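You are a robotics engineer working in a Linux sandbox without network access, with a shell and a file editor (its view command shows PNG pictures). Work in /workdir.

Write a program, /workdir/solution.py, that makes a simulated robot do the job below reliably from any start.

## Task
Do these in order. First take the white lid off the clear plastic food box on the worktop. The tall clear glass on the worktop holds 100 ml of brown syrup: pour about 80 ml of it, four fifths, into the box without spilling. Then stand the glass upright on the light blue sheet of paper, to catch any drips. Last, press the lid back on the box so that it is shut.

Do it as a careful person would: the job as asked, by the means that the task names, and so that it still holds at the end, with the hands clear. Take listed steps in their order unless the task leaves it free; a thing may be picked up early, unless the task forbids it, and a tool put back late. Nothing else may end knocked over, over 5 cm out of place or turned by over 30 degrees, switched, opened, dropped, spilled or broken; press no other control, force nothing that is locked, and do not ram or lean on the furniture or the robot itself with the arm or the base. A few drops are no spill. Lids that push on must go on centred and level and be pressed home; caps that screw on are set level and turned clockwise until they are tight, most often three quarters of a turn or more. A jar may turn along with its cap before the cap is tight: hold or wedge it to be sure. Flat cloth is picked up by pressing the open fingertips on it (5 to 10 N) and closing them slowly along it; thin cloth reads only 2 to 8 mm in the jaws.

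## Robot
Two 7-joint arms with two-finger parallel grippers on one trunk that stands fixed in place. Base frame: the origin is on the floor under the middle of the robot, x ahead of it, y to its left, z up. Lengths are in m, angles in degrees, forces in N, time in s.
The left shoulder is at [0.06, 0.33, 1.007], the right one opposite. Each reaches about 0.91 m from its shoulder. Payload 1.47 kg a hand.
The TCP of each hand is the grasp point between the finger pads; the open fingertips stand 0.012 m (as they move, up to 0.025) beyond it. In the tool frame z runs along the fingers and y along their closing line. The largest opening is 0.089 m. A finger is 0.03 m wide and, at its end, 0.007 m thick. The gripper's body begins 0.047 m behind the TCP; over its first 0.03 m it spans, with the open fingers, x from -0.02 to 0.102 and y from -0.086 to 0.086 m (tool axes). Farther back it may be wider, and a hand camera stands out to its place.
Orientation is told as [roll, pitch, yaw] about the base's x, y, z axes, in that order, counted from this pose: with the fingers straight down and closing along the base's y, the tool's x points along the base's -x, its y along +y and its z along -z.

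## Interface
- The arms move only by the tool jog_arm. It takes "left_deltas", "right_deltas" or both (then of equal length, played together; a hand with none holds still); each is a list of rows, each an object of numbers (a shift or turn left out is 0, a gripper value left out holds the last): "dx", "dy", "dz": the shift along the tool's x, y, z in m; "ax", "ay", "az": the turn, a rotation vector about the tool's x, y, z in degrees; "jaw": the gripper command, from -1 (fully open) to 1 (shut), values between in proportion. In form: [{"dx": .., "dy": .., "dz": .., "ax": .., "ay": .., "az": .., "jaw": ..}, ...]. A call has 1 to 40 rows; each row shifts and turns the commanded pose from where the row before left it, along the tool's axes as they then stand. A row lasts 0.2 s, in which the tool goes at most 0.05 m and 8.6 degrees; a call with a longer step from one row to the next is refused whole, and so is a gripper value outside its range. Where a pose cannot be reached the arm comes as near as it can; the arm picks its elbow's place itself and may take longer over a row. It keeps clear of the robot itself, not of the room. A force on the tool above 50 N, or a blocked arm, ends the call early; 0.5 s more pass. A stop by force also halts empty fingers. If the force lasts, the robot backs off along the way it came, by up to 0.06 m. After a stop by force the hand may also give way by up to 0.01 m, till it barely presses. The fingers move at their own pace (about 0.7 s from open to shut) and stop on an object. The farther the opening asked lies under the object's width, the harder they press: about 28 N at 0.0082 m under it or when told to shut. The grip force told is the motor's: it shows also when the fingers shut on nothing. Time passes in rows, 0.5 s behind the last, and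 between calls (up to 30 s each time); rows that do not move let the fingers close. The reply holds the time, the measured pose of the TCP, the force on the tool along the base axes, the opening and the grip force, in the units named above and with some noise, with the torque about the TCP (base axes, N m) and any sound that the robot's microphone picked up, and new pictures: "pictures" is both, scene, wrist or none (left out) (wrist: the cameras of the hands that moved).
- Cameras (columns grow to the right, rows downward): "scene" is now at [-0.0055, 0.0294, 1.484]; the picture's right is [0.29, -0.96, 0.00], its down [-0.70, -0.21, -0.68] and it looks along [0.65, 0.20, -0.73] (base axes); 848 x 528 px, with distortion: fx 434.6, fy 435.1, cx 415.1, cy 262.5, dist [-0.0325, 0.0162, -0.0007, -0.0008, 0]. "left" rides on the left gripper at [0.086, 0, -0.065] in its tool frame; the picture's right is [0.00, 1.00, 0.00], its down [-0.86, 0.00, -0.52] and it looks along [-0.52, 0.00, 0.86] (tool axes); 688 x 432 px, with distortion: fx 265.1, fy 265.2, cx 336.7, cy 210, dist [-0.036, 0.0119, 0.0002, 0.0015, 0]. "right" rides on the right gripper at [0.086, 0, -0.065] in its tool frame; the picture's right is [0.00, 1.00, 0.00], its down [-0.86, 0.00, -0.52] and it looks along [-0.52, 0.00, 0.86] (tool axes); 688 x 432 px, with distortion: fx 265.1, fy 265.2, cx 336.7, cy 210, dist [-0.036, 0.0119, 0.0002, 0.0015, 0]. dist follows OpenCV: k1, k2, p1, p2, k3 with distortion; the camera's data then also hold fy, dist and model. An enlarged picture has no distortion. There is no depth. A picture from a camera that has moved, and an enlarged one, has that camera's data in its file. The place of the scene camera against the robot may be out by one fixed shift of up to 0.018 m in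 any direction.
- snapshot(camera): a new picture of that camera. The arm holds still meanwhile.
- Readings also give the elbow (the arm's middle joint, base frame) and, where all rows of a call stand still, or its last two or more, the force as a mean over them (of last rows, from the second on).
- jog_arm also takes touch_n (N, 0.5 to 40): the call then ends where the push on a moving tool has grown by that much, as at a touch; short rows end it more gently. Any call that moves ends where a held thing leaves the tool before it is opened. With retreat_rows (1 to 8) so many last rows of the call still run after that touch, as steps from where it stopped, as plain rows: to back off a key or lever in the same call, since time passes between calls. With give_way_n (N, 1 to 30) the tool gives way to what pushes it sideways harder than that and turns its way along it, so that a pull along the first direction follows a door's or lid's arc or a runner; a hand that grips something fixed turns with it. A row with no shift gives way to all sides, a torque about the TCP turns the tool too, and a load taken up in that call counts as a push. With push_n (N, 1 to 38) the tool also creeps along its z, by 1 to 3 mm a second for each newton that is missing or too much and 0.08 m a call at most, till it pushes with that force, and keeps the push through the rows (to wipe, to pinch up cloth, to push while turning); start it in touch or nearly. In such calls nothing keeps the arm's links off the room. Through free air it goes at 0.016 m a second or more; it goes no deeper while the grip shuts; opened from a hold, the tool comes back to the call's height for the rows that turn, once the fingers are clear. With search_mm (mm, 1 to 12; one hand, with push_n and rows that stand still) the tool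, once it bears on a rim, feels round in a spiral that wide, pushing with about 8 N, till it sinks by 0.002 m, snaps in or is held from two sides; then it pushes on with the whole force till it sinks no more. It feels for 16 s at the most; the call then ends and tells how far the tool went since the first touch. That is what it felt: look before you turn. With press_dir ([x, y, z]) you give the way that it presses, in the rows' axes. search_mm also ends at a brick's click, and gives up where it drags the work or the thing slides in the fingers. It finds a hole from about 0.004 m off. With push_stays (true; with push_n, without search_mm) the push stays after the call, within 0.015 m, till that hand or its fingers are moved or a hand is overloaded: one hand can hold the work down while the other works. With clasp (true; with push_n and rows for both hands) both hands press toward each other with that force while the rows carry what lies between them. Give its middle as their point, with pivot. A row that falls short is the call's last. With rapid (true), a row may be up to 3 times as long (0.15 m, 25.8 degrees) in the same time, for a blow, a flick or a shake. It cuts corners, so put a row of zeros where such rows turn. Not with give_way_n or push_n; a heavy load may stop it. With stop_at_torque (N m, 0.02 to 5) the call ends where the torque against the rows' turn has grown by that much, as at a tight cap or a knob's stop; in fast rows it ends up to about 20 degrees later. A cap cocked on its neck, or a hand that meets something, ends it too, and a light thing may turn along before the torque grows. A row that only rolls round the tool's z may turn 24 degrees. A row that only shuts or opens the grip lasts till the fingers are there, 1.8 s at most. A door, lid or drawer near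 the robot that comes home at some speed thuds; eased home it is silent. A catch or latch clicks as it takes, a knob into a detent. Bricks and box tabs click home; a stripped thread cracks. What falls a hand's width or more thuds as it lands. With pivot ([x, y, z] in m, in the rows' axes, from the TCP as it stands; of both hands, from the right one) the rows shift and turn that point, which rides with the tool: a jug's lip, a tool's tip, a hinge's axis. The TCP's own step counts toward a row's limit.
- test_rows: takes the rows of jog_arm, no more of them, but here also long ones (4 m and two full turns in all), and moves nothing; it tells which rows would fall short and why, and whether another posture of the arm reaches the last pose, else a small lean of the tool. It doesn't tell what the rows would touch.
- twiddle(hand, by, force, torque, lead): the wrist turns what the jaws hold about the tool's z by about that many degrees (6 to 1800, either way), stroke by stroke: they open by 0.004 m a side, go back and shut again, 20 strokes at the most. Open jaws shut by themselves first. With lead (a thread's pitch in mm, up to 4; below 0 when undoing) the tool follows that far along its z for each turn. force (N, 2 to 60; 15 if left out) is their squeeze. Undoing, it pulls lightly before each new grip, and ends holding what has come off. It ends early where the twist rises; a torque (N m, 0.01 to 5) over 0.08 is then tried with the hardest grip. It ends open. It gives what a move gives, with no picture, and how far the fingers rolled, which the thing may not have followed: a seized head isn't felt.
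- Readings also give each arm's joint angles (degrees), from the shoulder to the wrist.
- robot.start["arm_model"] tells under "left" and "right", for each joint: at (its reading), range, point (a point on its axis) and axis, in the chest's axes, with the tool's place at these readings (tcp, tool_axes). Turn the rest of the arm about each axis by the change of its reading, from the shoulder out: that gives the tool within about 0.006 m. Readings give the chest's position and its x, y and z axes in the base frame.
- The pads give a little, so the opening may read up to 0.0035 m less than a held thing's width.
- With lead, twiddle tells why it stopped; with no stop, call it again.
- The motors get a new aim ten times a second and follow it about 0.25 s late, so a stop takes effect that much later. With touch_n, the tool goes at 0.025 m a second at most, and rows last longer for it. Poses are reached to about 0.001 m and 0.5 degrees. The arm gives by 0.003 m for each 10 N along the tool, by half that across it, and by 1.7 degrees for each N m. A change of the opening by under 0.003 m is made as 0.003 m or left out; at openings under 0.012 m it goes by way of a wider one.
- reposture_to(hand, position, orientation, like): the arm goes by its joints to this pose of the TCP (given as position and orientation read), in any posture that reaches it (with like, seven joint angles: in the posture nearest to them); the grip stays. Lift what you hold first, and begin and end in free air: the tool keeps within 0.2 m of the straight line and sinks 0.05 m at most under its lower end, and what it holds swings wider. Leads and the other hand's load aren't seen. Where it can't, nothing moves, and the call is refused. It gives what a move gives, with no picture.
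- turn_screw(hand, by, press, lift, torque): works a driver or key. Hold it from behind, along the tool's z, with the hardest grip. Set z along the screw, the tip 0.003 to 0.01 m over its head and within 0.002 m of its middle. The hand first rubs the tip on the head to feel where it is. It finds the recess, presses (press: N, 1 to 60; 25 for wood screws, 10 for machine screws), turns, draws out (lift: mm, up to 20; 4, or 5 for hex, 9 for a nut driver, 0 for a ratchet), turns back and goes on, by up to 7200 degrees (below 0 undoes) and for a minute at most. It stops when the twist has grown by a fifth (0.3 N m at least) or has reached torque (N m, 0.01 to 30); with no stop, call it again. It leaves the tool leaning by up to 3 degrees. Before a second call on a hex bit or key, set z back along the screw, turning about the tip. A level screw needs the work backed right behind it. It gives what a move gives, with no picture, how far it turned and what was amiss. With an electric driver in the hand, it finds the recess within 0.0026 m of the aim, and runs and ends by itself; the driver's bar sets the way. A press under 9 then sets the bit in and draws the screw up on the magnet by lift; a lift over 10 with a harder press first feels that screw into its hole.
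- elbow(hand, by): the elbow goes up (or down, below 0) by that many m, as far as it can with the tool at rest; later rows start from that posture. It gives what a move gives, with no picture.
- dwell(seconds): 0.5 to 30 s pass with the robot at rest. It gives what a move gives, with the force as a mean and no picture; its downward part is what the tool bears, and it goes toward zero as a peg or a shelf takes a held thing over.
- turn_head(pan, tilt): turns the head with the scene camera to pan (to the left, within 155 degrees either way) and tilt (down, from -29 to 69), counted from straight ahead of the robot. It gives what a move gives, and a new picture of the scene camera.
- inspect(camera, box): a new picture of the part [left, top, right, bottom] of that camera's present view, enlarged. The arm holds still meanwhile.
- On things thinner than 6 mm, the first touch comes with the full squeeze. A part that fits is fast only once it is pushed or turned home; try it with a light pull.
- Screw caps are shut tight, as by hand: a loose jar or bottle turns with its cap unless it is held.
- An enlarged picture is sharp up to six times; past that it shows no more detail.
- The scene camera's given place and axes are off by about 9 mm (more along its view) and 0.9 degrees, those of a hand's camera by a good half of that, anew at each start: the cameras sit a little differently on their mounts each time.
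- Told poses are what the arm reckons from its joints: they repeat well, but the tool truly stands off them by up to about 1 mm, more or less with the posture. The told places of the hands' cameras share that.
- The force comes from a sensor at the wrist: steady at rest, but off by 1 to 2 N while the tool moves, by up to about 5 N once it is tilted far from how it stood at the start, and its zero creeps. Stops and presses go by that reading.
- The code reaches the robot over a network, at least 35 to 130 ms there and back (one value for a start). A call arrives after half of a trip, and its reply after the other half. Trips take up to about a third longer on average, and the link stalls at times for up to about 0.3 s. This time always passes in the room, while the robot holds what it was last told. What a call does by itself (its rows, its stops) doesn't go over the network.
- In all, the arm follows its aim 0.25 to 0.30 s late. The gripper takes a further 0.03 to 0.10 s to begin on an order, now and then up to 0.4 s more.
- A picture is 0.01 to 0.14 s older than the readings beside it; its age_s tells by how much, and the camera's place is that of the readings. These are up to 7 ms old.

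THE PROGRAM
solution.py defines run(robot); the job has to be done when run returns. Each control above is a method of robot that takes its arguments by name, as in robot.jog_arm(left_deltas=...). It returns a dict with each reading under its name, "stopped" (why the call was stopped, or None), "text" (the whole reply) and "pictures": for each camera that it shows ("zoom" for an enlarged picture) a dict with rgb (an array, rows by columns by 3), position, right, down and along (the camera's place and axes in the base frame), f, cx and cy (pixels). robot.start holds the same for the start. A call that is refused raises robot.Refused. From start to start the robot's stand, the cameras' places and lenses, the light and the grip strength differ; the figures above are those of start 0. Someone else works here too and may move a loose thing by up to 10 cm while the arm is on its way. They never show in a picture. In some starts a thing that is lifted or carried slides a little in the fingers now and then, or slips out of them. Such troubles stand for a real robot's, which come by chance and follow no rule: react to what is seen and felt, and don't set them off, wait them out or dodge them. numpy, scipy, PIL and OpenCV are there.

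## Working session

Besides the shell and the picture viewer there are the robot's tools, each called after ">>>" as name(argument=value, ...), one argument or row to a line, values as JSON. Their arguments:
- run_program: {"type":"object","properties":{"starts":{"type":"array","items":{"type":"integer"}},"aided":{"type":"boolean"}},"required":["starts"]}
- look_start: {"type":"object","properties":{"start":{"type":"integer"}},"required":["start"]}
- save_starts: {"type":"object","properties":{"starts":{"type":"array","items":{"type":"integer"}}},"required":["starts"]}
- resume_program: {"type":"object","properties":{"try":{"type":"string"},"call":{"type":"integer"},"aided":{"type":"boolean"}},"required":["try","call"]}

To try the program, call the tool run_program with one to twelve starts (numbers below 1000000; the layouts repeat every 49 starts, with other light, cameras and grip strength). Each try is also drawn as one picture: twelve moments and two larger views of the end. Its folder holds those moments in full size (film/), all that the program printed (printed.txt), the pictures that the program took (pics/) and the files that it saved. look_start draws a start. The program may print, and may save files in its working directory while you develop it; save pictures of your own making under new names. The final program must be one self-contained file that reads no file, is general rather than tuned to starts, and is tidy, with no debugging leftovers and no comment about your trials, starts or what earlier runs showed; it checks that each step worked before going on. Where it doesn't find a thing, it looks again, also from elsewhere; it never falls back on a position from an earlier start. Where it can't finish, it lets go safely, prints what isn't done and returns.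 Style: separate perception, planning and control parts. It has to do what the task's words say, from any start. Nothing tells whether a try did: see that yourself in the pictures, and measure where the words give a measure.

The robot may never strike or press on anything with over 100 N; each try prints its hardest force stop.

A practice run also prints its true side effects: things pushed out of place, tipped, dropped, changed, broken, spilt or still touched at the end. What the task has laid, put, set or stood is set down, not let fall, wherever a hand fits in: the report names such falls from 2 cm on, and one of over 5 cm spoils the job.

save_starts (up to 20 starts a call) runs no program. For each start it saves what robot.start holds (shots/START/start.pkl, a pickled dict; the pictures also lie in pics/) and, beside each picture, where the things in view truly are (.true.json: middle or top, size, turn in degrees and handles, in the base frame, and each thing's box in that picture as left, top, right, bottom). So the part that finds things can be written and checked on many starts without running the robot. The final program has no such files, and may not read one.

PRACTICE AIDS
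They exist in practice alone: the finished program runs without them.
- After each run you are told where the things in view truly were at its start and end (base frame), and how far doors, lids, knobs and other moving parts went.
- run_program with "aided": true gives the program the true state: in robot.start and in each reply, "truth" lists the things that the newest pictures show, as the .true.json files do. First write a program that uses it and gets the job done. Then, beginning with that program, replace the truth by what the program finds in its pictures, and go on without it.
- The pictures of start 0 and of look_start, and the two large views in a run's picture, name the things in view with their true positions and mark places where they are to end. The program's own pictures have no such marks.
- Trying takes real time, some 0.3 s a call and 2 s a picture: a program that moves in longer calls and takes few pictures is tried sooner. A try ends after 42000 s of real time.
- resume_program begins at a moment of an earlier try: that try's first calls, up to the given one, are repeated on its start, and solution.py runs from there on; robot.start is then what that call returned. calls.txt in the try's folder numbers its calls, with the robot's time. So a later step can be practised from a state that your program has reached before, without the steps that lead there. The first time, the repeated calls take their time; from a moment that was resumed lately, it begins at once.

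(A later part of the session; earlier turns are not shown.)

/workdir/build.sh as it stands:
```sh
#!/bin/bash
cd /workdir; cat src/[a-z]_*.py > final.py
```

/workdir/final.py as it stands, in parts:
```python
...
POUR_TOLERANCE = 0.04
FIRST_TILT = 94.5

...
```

>>> run_program(
  starts=[100,101,102,103,104,105],
)

```text
start 100: the program ran to its end; ended at 137 s after 122 calls; force stops 0; side effects: none; picture: runs/035_start100/film.png
truly, at the start (base frame, m): food box middle [0.465, 0.15, 0.944], turned -90.0 degrees; tall glass middle [0.62, -0.07, 0.989], turned -90.0 degrees; craft paper middle [0.785, -0.07, 0.914], its own corners [[0.713, -0.008, 0.914], [0.705, -0.122, 0.916], [0.857, -0.132, 0.914], [0.864, -0.019, 0.914]], 100% lying open; lid middle [0.465, 0.15, 0.973], turned -90.0 degrees; crayon middle [0.692, -0.21, 0.918], turned -78.0 degrees
truly, at the end (base frame, m): food box middle [0.472, 0.144, 0.944], turned -90.0 degrees; tall glass middle [0.784, -0.071, 0.989], turned -103.0 degrees; craft paper middle [0.786, -0.07, 0.914], its own corners [[0.714, -0.007, 0.914], [0.706, -0.121, 0.916], [0.857, -0.132, 0.914], [0.865, -0.018, 0.914]], 100% lying open; lid middle [0.472, 0.144, 0.973], turned -90.0 degrees; crayon middle [0.692, -0.21, 0.918], turned -78.0 degrees; crayon middle [0.75, -0.205, 0.918], turned -69.0 degrees; crayon middle [0.718, -0.295, 0.918], turned -106.0 degrees; glue middle [0.855, 0.397, 0.984], slid to 0.008 (shut 0.0, open 0.02); middle cupboard drawer middle [0.693, 0.05, 0.79], slid to 0.0 (shut 0.0, open 0.575); note paper middle [0.785, 0.1, 0.914], its own corners [[0.711, 0.144, 0.914], [0.72, 0.044, 0.916], [0.859, 0.056, 0.914], [0.85, 0.156, 0.914]], 100% lying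 open; top left drawer unit drawer middle [0.693, 0.55, 0.789], slid to 0.0 (shut 0.0, open 0.575); glue stick middle [0.855, 0.397, 0.957], turned -142.0 degrees; crayon middle [0.808, -0.2, 0.918], turned -104.0 degrees; glue stick knob middle [0.854, 0.397, 0.92], turned to 720.0 degrees (shut 0.0, open 1800.0); crayon middle [0.788, -0.31, 0.918], turned -96.0 degrees; folded rocket slip middle [0.864, 0.543, 0.923], its own corners [[0.803, 0.542, 0.95], [0.799, 0.524, 0.916], [0.92, 0.507, 0.916], [0.923, 0.525, 0.95]], 58% lying open
truly, parts that move: middle cupboard drawer slides from 0 (shut) to 575 (open) mm: 0 at the start, 0 to 0 on the way, 0 at the end; glue slides from 0 (shut) to 20 (open) mm: 8 at the start, 8 to 8 on the way, 8 at the end; top left drawer unit drawer slides from 0 (shut) to 575 (open) mm: 0 at the start, 0 to 0 on the way, 0 at the end; glue stick knob turns from 0 (shut) to 1800 (open) degrees: 720 at the start, -0 to 720 on the way, 720 at the end; second left drawer unit drawer slides from 0 (shut) to 575 (open) mm: 0 at the start, 0 to 0 on the way, 0 at the end
77% of the syrup is poured.
All steps are done.

start 101: the program ran to its end; ended at 138 s after 122 calls; force stops 0; side effects: none; picture: runs/035_start101/film.png
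truly, at the start (base frame, m): food box middle [0.415, 0.1, 0.944], turned -90.0 degrees; tall glass middle [0.57, -0.12, 0.989], turned -90.0 degrees; craft paper middle [0.735, -0.12, 0.914], its own corners [[0.663, -0.058, 0.914], [0.655, -0.172, 0.916], [0.807, -0.182, 0.914], [0.814, -0.069, 0.914]], 100% lying open; lid middle [0.415, 0.1, 0.973], turned -90.0 degrees
truly, at the end (base frame, m): food box middle [0.422, 0.096, 0.944], turned -90.0 degrees; tall glass middle [0.734, -0.122, 0.989], turned -100.0 degrees; craft paper middle [0.735, -0.12, 0.914], its own corners [[0.663, -0.058, 0.914], [0.655, -0.172, 0.916], [0.807, -0.182, 0.914], [0.815, -0.069, 0.914]], 100% lying open; lid middle [0.422, 0.096, 0.973], turned -90.0 degrees; crayon middle [0.642, -0.26, 0.918], turned -78.0 degrees; crayon middle [0.7, -0.255, 0.918], turned -69.0 degrees; crayon middle [0.668, -0.345, 0.918], turned -106.0 degrees; glue middle [0.805, 0.347, 0.984], slid to 0.008 (shut 0.0, open 0.02); note paper middle [0.735, 0.05, 0.914], its own corners [[0.661, 0.094, 0.914], [0.67, -0.006, 0.916], [0.809, 0.006, 0.914], [0.8, 0.106, 0.914]], 100% lying open; top left drawer unit drawer middle [0.643, 0.5, 0.789], slid to 0.0 (shut 0.0, open 0.575); middle cupboard drawer middle [0.643, 0.0, 0.79], slid to 0.0 (shut 0.0, open 0.575); glue stick middle [0.805, 0.347, 0.957], turned -142.0 degrees; crayon middle [0.758, -0.25, 0.918], turned -104.0 degrees; glue stick knob middle [0.804, 0.347, 0.92], turned to 720.0 degrees (shut 0.0, open 1800.0); crayon middle [0.738, -0.36, 0.918], turned -96.0 degrees; folded rocket slip middle [0.814, 0.493, 0.923], its own corners [[0.753, 0.492, 0.95], [0.749, 0.474, 0.916], [0.87, 0.457, 0.916], [0.873, 0.475, 0.95]], 58%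 lying open
truly, parts that move: middle cupboard drawer slides from 0 (shut) to 575 (open) mm: 0 at the start, 0 to 0 on the way, 0 at the end; glue slides from 0 (shut) to 20 (open) mm: 8 at the start, 8 to 8 on the way, 8 at the end; top left drawer unit drawer slides from 0 (shut) to 575 (open) mm: 0 at the start, 0 to 0 on the way, 0 at the end; glue stick knob turns from 0 (shut) to 1800 (open) degrees: 720 at the start, -0 to 720 on the way, 720 at the end; second left drawer unit drawer slides from 0 (shut) to 575 (open) mm: 0 at the start, 0 to 0 on the way, 0 at the end
79% of the syrup is poured.
All steps are done.

start 102: the program ran to its end; ended at 144 s after 122 calls; force stops 0; side effects: none; picture: runs/035_start102/film.png
truly, at the start (base frame, m): food box middle [0.465, 0.1, 0.944], turned -90.0 degrees; tall glass middle [0.62, -0.12, 0.989], turned -90.0 degrees; craft paper middle [0.785, -0.12, 0.914], its own corners [[0.713, -0.058, 0.914], [0.705, -0.172, 0.916], [0.857, -0.182, 0.914], [0.864, -0.069, 0.914]], 100% lying open; lid middle [0.465, 0.1, 0.973], turned -90.0 degrees
truly, at the end (base frame, m): food box middle [0.473, 0.094, 0.944], turned -90.0 degrees; tall glass middle [0.784, -0.12, 0.989], turned -100.0 degrees; craft paper middle [0.785, -0.12, 0.914], its own corners [[0.713, -0.057, 0.914], [0.705, -0.171, 0.916], [0.856, -0.182, 0.914], [0.865, -0.069, 0.914]], 100% lying open; lid middle [0.473, 0.094, 0.973], turned -90.0 degrees; crayon middle [0.692, -0.26, 0.918], turned -78.0 degrees; crayon middle [0.75, -0.255, 0.918], turned -69.0 degrees; crayon middle [0.718, -0.345, 0.918], turned -106.0 degrees; glue middle [0.855, 0.347, 0.984], slid to 0.008 (shut 0.0, open 0.02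); note paper middle [0.785, 0.05, 0.914], its own corners [[0.711, 0.094, 0.914], [0.72, -0.006, 0.916], [0.859, 0.006, 0.914], [0.85, 0.106, 0.914]], 100% lying open; middle cupboard drawer middle [0.693, 0.0, 0.79], slid to 0.0 (shut 0.0, open 0.575); top left drawer unit drawer middle [0.693, 0.5, 0.789], slid to 0.0 (shut 0.0, open 0.575); glue stick middle [0.855, 0.347, 0.957], turned -142.0 degrees; crayon middle [0.808, -0.25, 0.918], turned -104.0 degrees; glue stick knob middle [0.854, 0.347, 0.92], turned to 720.0 degrees (shut 0.0, open 1800.0); crayon middle [0.788, -0.36, 0.918], turned -96.0 degrees; folded rocket slip middle [0.864, 0.493, 0.923], its own corners [[0.803, 0.492, 0.95], [0.799, 0.474, 0.916], [0.92, 0.457, 0.916], [0.923, 0.475, 0.95]], 58% lying open
truly, parts that move: middle cupboard drawer slides from 0 (shut) to 575 (open) mm: 0 at the start, 0 to 0 on the way, 0 at the end; glue slides from 0 (shut) to 20 (open) mm: 8 at the start, 8 to 8 on the way, 8 at the end; top left drawer unit drawer slides from 0 (shut) to 575 (open) mm: 0 at the start, 0 to 0 on the way, 0 at the end; glue stick knob turns from 0 (shut) to 1800 (open) degrees: 720 at the start, -0 to 720 on the way, 720 at the end; second left drawer unit drawer slides from 0 (shut) to 575 (open) mm: 0 at the start, 0 to 0 on the way, 0 at the end
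78% of the syrup is poured.
All steps are done.

start 103: the program ran to its end; ended at 146 s after 123 calls; force stops 0; side effects: none; picture: runs/035_start103/film.png
truly, at the start (base frame, m): food box middle [0.515, 0.1, 0.944], turned -90.0 degrees; tall glass middle [0.67, -0.12, 0.989], turned -90.0 degrees; craft paper middle [0.835, -0.12, 0.914], its own corners [[0.763, -0.058, 0.914], [0.755, -0.172, 0.916], [0.907, -0.182, 0.914], [0.914, -0.069, 0.914]], 100% lying open; lid middle [0.515, 0.1, 0.973], turned -90.0 degrees
truly, at the end (base frame, m): food box middle [0.522, 0.094, 0.944], turned -90.0 degrees; tall glass middle [0.835, -0.121, 0.989], turned -105.0 degrees; craft paper middle [0.835, -0.12, 0.914], its own corners [[0.763, -0.058, 0.914], [0.755, -0.172, 0.916], [0.907, -0.182, 0.914], [0.914, -0.069, 0.914]], 100% lying open; lid middle [0.522, 0.094, 0.973], turned -90.0 degrees; crayon middle [0.742, -0.26, 0.918], turned -78.0 degrees; crayon middle [0.8, -0.255, 0.918], turned -69.0 degrees; crayon middle [0.768, -0.345, 0.918], turned -106.0 degrees; middle cupboard drawer middle [0.743, 0.0, 0.79], slid to 0.0 (shut 0.0, open 0.575); glue middle [0.905, 0.347, 0.984], slid to 0.008 (shut 0.0, open 0.02); note paper middle [0.835, 0.05, 0.914], its own corners [[0.761, 0.094, 0.914], [0.77, -0.006, 0.916], [0.909, 0.006, 0.914], [0.9, 0.106, 0.914]], 100% lying open; top left drawer unit drawer middle [0.743, 0.5, 0.789], slid to 0.0 (shut 0.0, open 0.575); glue stick middle [0.905, 0.347, 0.957], turned -142.0 degrees; crayon middle [0.858, -0.25, 0.918], turned -104.0 degrees; glue stick knob middle [0.904, 0.347, 0.92], turned to 720.0 degrees (shut 0.0, open 1800.0); crayon middle [0.838, -0.36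, 0.918], turned -96.0 degrees; folded rocket slip middle [0.914, 0.493, 0.923], its own corners [[0.853, 0.492, 0.95], [0.849, 0.474, 0.916], [0.97, 0.457, 0.916], [0.973, 0.475, 0.95]], 58% lying open
truly, parts that move: glue slides from 0 (shut) to 20 (open) mm: 8 at the start, 8 to 8 on the way, 8 at the end; middle cupboard drawer slides from 0 (shut) to 575 (open) mm: 0 at the start, 0 to 0 on the way, 0 at the end; top left drawer unit drawer slides from 0 (shut) to 575 (open) mm: 0 at the start, 0 to 0 on the way, 0 at the end; glue stick knob turns from 0 (shut) to 1800 (open) degrees: 720 at the start, -0 to 720 on the way, 720 at the end; second left drawer unit drawer slides from 0 (shut) to 575 (open) mm: 0 at the start, 0 to 0 on the way, 0 at the end
77% of the syrup is poured.
All steps are done.

start 104: the program ran to its end; ended at 148 s after 122 calls; force stops 0; side effects: none; picture: runs/035_start104/film.png
truly, at the start (base frame, m): food box middle [0.465, 0.05, 0.944], turned -90.0 degrees; tall glass middle [0.62, -0.17, 0.989], turned -90.0 degrees; craft paper middle [0.785, -0.17, 0.914], its own corners [[0.713, -0.108, 0.914], [0.705, -0.222, 0.916], [0.857, -0.232, 0.914], [0.864, -0.119, 0.914]], 100% lying open; lid middle [0.465, 0.05, 0.973], turned -90.0 degrees
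truly, at the end (base frame, m): food box middle [0.472, 0.045, 0.944], turned -90.0 degrees; tall glass middle [0.782, -0.172, 0.989], turned -103.0 degrees; craft paper middle [0.785, -0.17, 0.914], its own corners [[0.713, -0.108, 0.914], [0.705, -0.222, 0.916], [0.857, -0.232, 0.914], [0.864, -0.118, 0.914]], 100% lying open; lid middle [0.472, 0.045, 0.973], turned -90.0 degrees; crayon middle [0.692, -0.31, 0.918], turned -78.0 degrees; crayon middle [0.75, -0.305, 0.918], turned -69.0 degrees; crayon middle [0.718, -0.395, 0.918], turned -106.0 degrees; glue middle [0.855, 0.297, 0.984], slid to 0.008 (shut 0.0, open 0.02); top left drawer unit drawer middle [0.693, 0.45, 0.789], slid to 0.0 (shut 0.0, open 0.575); note paper middle [0.785, 0.0, 0.914], its own corners [[0.711, 0.044, 0.914], [0.72, -0.056, 0.916], [0.859, -0.044, 0.914], [0.85, 0.056, 0.914]], 100% lying open; middle cupboard drawer middle [0.693, -0.05, 0.79], slid to 0.0 (shut 0.0, open 0.575); glue stick middle [0.855, 0.297, 0.957], turned -142.0 degrees; crayon middle [0.808, -0.3, 0.918], turned -104.0 degrees; crayon middle [0.788, -0.41, 0.918], turned -96.0 degrees; folded rocket slip middle [0.864, 0.443, 0.923], its own corners [[0.803, 0.442, 0.95], [0.799, 0.424, 0.916], [0.92, 0.407, 0.916], [0.923, 0.425, 0.95]], 58% lying open
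truly, parts that move: middle cupboard drawer slides from 0 (shut) to 575 (open) mm: 0 at the start, 0 to 0 on the way, 0 at the end; glue slides from 0 (shut) to 20 (open) mm: 8 at the start, 8 to 8 on the way, 8 at the end; top left drawer unit drawer slides from 0 (shut) to 575 (open) mm: 0 at the start, 0 to 0 on the way, 0 at the end; glue stick knob turns from 0 (shut) to 1800 (open) degrees: 720 at the start, -0 to 720 on the way, 720 at the end; second left drawer unit drawer slides from 0 (shut) to 575 (open) mm: 0 at the start, 0 to 0 on the way, 0 at the end
78% of the syrup is poured.
All steps are done.

start 105: the program ran to its end; ended at 141 s after 123 calls; force stops 0; side effects: none; picture: runs/035_start105/film.png
truly, at the start (base frame, m): food box middle [0.465, 0.15, 0.944], turned -90.0 degrees; tall glass middle [0.62, -0.07, 0.989], turned -90.0 degrees; craft paper middle [0.785, -0.07, 0.914], its own corners [[0.713, -0.008, 0.914], [0.705, -0.122, 0.916], [0.857, -0.132, 0.914], [0.864, -0.019, 0.914]], 100% lying open; lid middle [0.465, 0.15, 0.973], turned -90.0 degrees; crayon middle [0.692, -0.21, 0.918], turned -78.0 degrees
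truly, at the end (base frame, m): food box middle [0.471, 0.143, 0.944], turned -91.0 degrees; tall glass middle [0.785, -0.07, 0.989], turned -100.0 degrees; craft paper middle [0.785, -0.07, 0.914], its own corners [[0.713, -0.008, 0.914], [0.705, -0.122, 0.916], [0.857, -0.132, 0.914], [0.865, -0.019, 0.914]], 100% lying open; lid middle [0.471, 0.143, 0.973], turned -91.0 degrees; crayon middle [0.692, -0.21, 0.918], turned -78.0 degrees; crayon middle [0.75, -0.205, 0.918], turned -69.0 degrees; crayon middle [0.718, -0.295, 0.918], turned -106.0 degrees; middle cupboard drawer middle [0.693, 0.05, 0.79], slid to 0.0 (shut 0.0, open 0.575); note paper middle [0.785, 0.1, 0.914], its own corners [[0.711, 0.144, 0.914], [0.72, 0.044, 0.916], [0.859, 0.056, 0.914], [0.85, 0.156, 0.914]], 100% lying open; top left drawer unit drawer middle [0.693, 0.55, 0.789], slid to 0.0 (shut 0.0, open 0.575); glue stick middle [0.855, 0.397, 0.957], turned -142.0 degrees; crayon middle [0.808, -0.2, 0.918], turned -104.0 degrees; crayon middle [0.788, -0.31, 0.918], turned -96.0 degrees; folded rocket slip middle [0.864, 0.543, 0.923], its own corners [[0.803, 0.542, 0.95], [0.799, 0.524, 0.916], [0.92, 0.507, 0.916], [0.923, 0.525, 0.95]], 58% lying open
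truly, parts that move: glue slides from 0 (shut) to 20 (open) mm: 8 at the start, 8 to 8 on the way, 8 at the end; middle cupboard drawer slides from 0 (shut) to 575 (open) mm: 0 at the start, 0 to 0 on the way, 0 at the end; top left drawer unit drawer slides from 0 (shut) to 575 (open) mm: 0 at the start, 0 to 0 on the way, 0 at the end; glue stick knob turns from 0 (shut) to 1800 (open) degrees: 720 at the start, -0 to 720 on the way, 720 at the end; second left drawer unit drawer slides from 0 (shut) to 575 (open) mm: 0 at the start, 0 to 0 on the way, 0 at the end
78% of the syrup is poured.
All steps are done.
```

```bash
cd /workdir && ls runs/035_start100 runs/035_start100/film; ls runs/035_start100/pics | grep png | tr '\n' ' '; cat pours.sh; grep -n "snap\|pop" runs/035_start10*/calls.txt | cut -c1-200 | head; head -5 runs/035_start100/calls.txt | cut -c1-200
```

```text
runs/035_start100:
calls.txt
film
film.png
pics
printed.txt
solution.py

runs/035_start100/film:
00_0s.png
01_9s.png
02_16s.png
03_28s.png
04_45s.png
05_52s.png
06_70s.png
07_87s.png
08_102s.png
09_108s.png
10_129s.png
11_137s.png
000_left.png 000_right.png 000_scene.png 001_left.png 002_right.png 003_scene.png 007_left.png 008_right.png 009_scene.png 010_zoom.png 011_scene.png 014_left.png 015_right.png 016_scene.png 017_zoom.png 020_zoom.png 023_zoom.png 027_zoom.png 037_left.png 045_left.png 047_scene.png 051_right.png 053_right.png 059_right.png 060_zoom.png 062_right.png 064_right.png 067_right.png 069_right.png 070_zoom.png 077_right.png 078_right.png 081_right.png 083_right.png 085_right.png 087_right.png 088_scene.png 089_zoom.png 091_right.png 093_right.png 095_right.png 096_scene.png 097_zoom.png 103_scene.png 104_zoom.png 105_right.png 107_left.png 109_left.png 110_zoom.png 113_left.png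 114_zoom.png 118_left.png 119_zoom.png 123_zoom.png 124_left.png 125_zoom.png 130_zoom.png 132_zoom.png #!/bin/bash
for d in "$@"; do echo $d $(grep -h "sight_glass\|jog28\|^real" $d/trace.txt | sed 's/.*sight_glass.*, 0.0\(..\)\(.\)).*/\1.\2/; s/.*jog28.*/TIP/; s/.*sight_glass -> None.*/None/' | tr '\n' ' ') '| box' $(grep -h find_shape $d/trace.txt | sed 's/.*, \(....\).*/\1/' | sort | head -3); done
runs/035_start100/calls.txt:1:1 0.1 s snapshot
runs/035_start100/calls.txt:2:2 0.1 s snapshot
runs/035_start100/calls.txt:6:6 9.1 s snapshot
runs/035_start100/calls.txt:7:7 9.2 s snapshot
runs/035_start100/calls.txt:8:8 9.3 s snapshot
runs/035_start100/calls.txt:10:10 11.0 s snapshot
runs/035_start100/calls.txt:13:13 15.7 s snapshot
runs/035_start100/calls.txt:14:14 15.7 s snapshot
runs/035_start100/calls.txt:15:15 15.8 s snapshot
runs/035_start100/calls.txt:32:32 42.6 s snapshot
1 0.1 s snapshot
2 0.1 s snapshot
3 1.7 s turn_head
4 6.1 s reposture_to
5 9.1 s reposture_to
```

View /workdir/runs/035_start103/film.png

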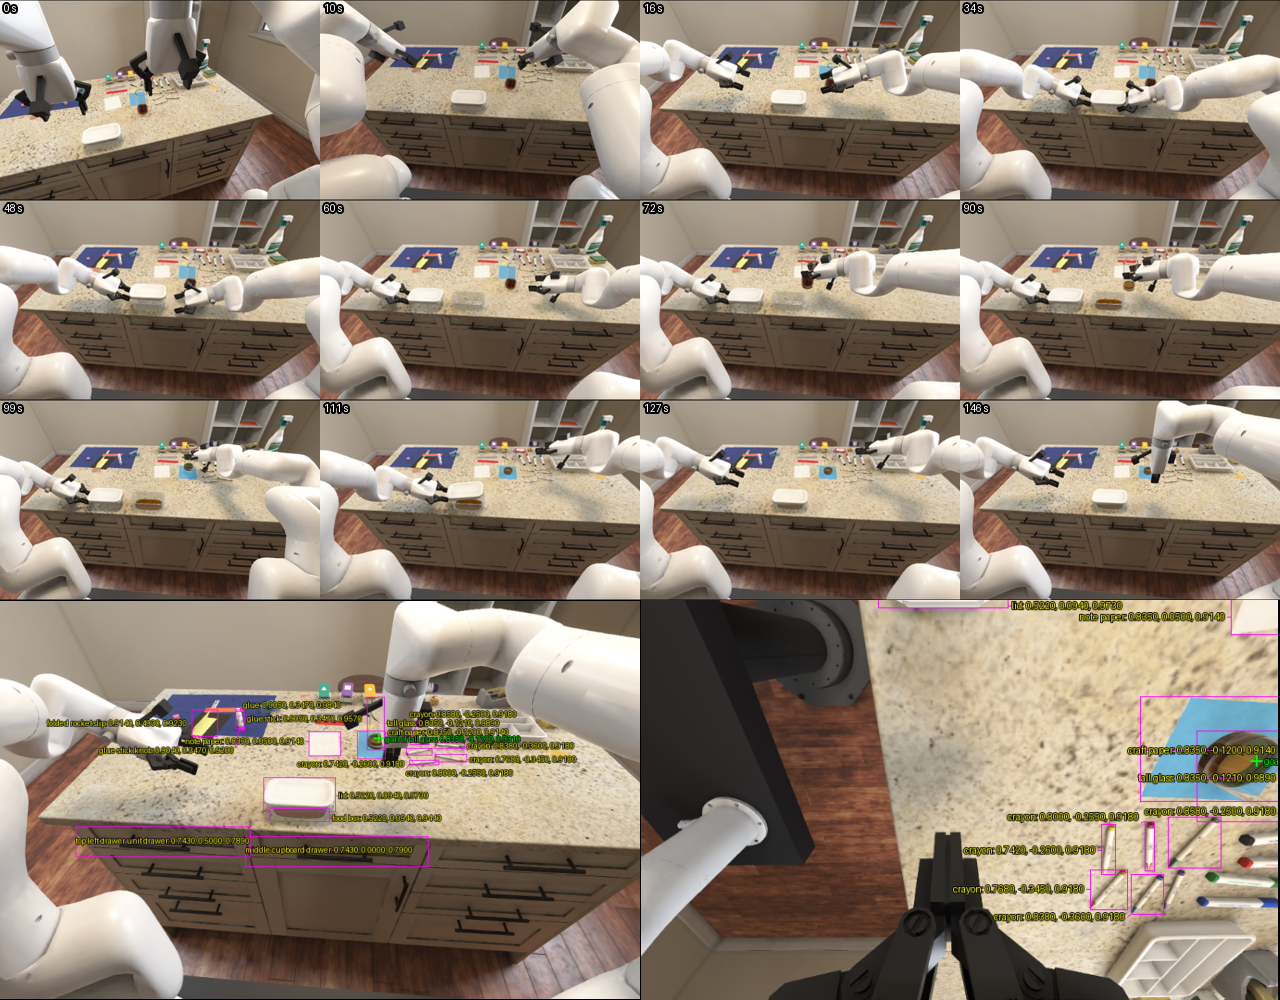

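```bash
cd /workdir && cat > check.py <<'EOF'
import sys,glob,cv2,numpy as np,re
rows=[]
for d in sys.argv[1:]:
    pics=sorted(glob.glob(d+'/pics/*.png'))
    rights=[p for p in pics if p.endswith('right.png')]
    zooms=[p for p in pics if p.endswith('zoom.png')]
    num=lambda p:int(re.search(r'/(\d+)_\w+\.png',p).group(1))
    last_right=rights[-1]
    after=[z for z in zooms if num(z)>num(last_right)]
    sel=[rights[6],last_right,after[0],zooms[-1]]
    ims=[cv2.resize(cv2.imread(p),(400,250),interpolation=cv2.INTER_AREA) for p in sel]
    cv2.putText(ims[0],d.split('_')[-1],(5,20),0,.6,(0,255,255),2)
    rows.append(np.hstack(ims))
cv2.imwrite('/tmp/m.png',np.vstack(rows))
EOF
python check.py runs/035_start10*
```

```text
(no output)
```

View /tmp/m.png

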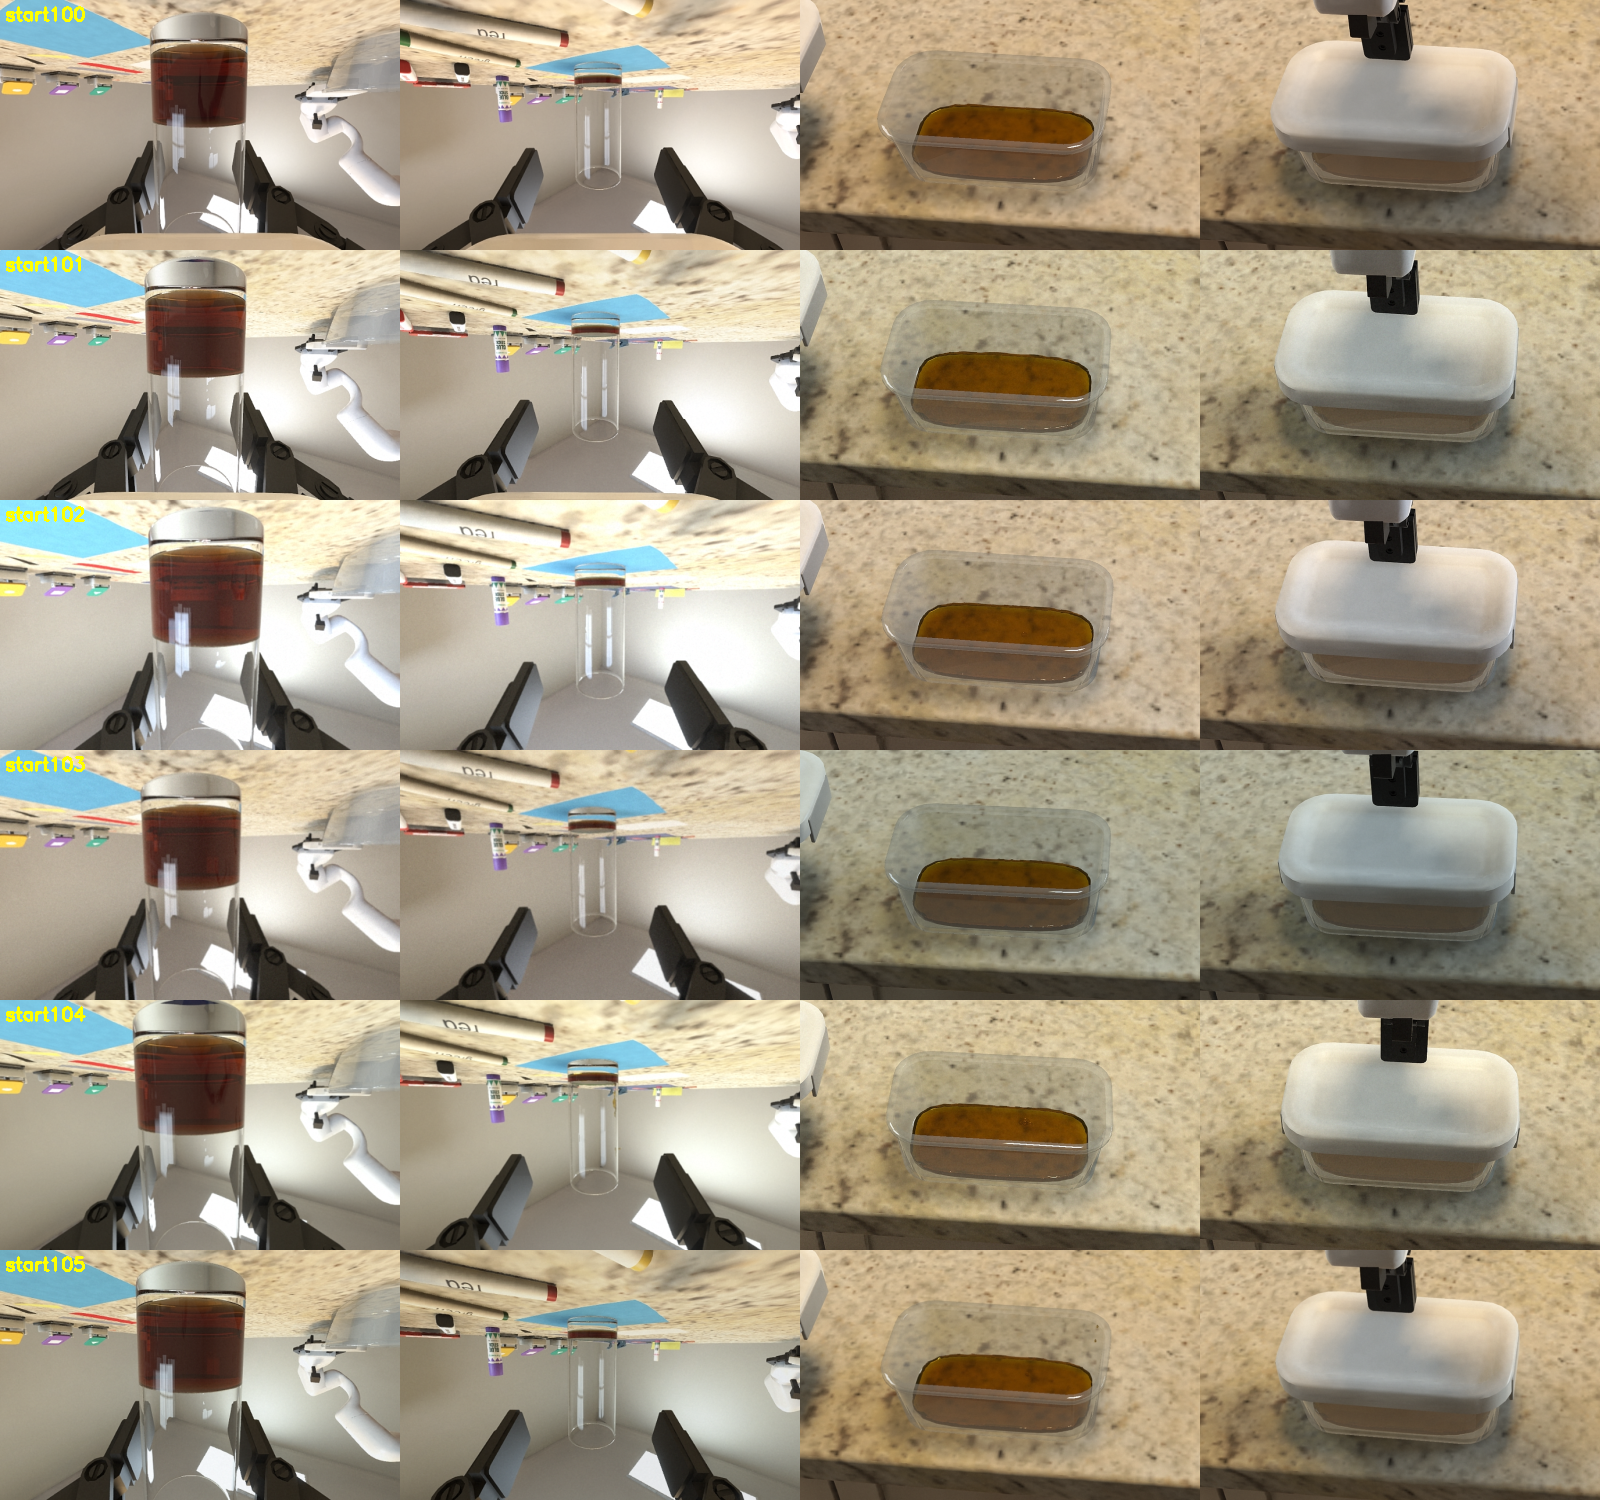

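```bash
cd /workdir && sed -i 's/^FIRST_TILT = 94.5/FIRST_TILT = 95/' src/f_plan.py && ./build.sh && cp final.py solution.py && python -c "import solution; print(solution.FIRST_TILT)" && md5sum solution.py
```

```text
95
81f514c41bd759d4e199f06eea7e242b  solution.py
```

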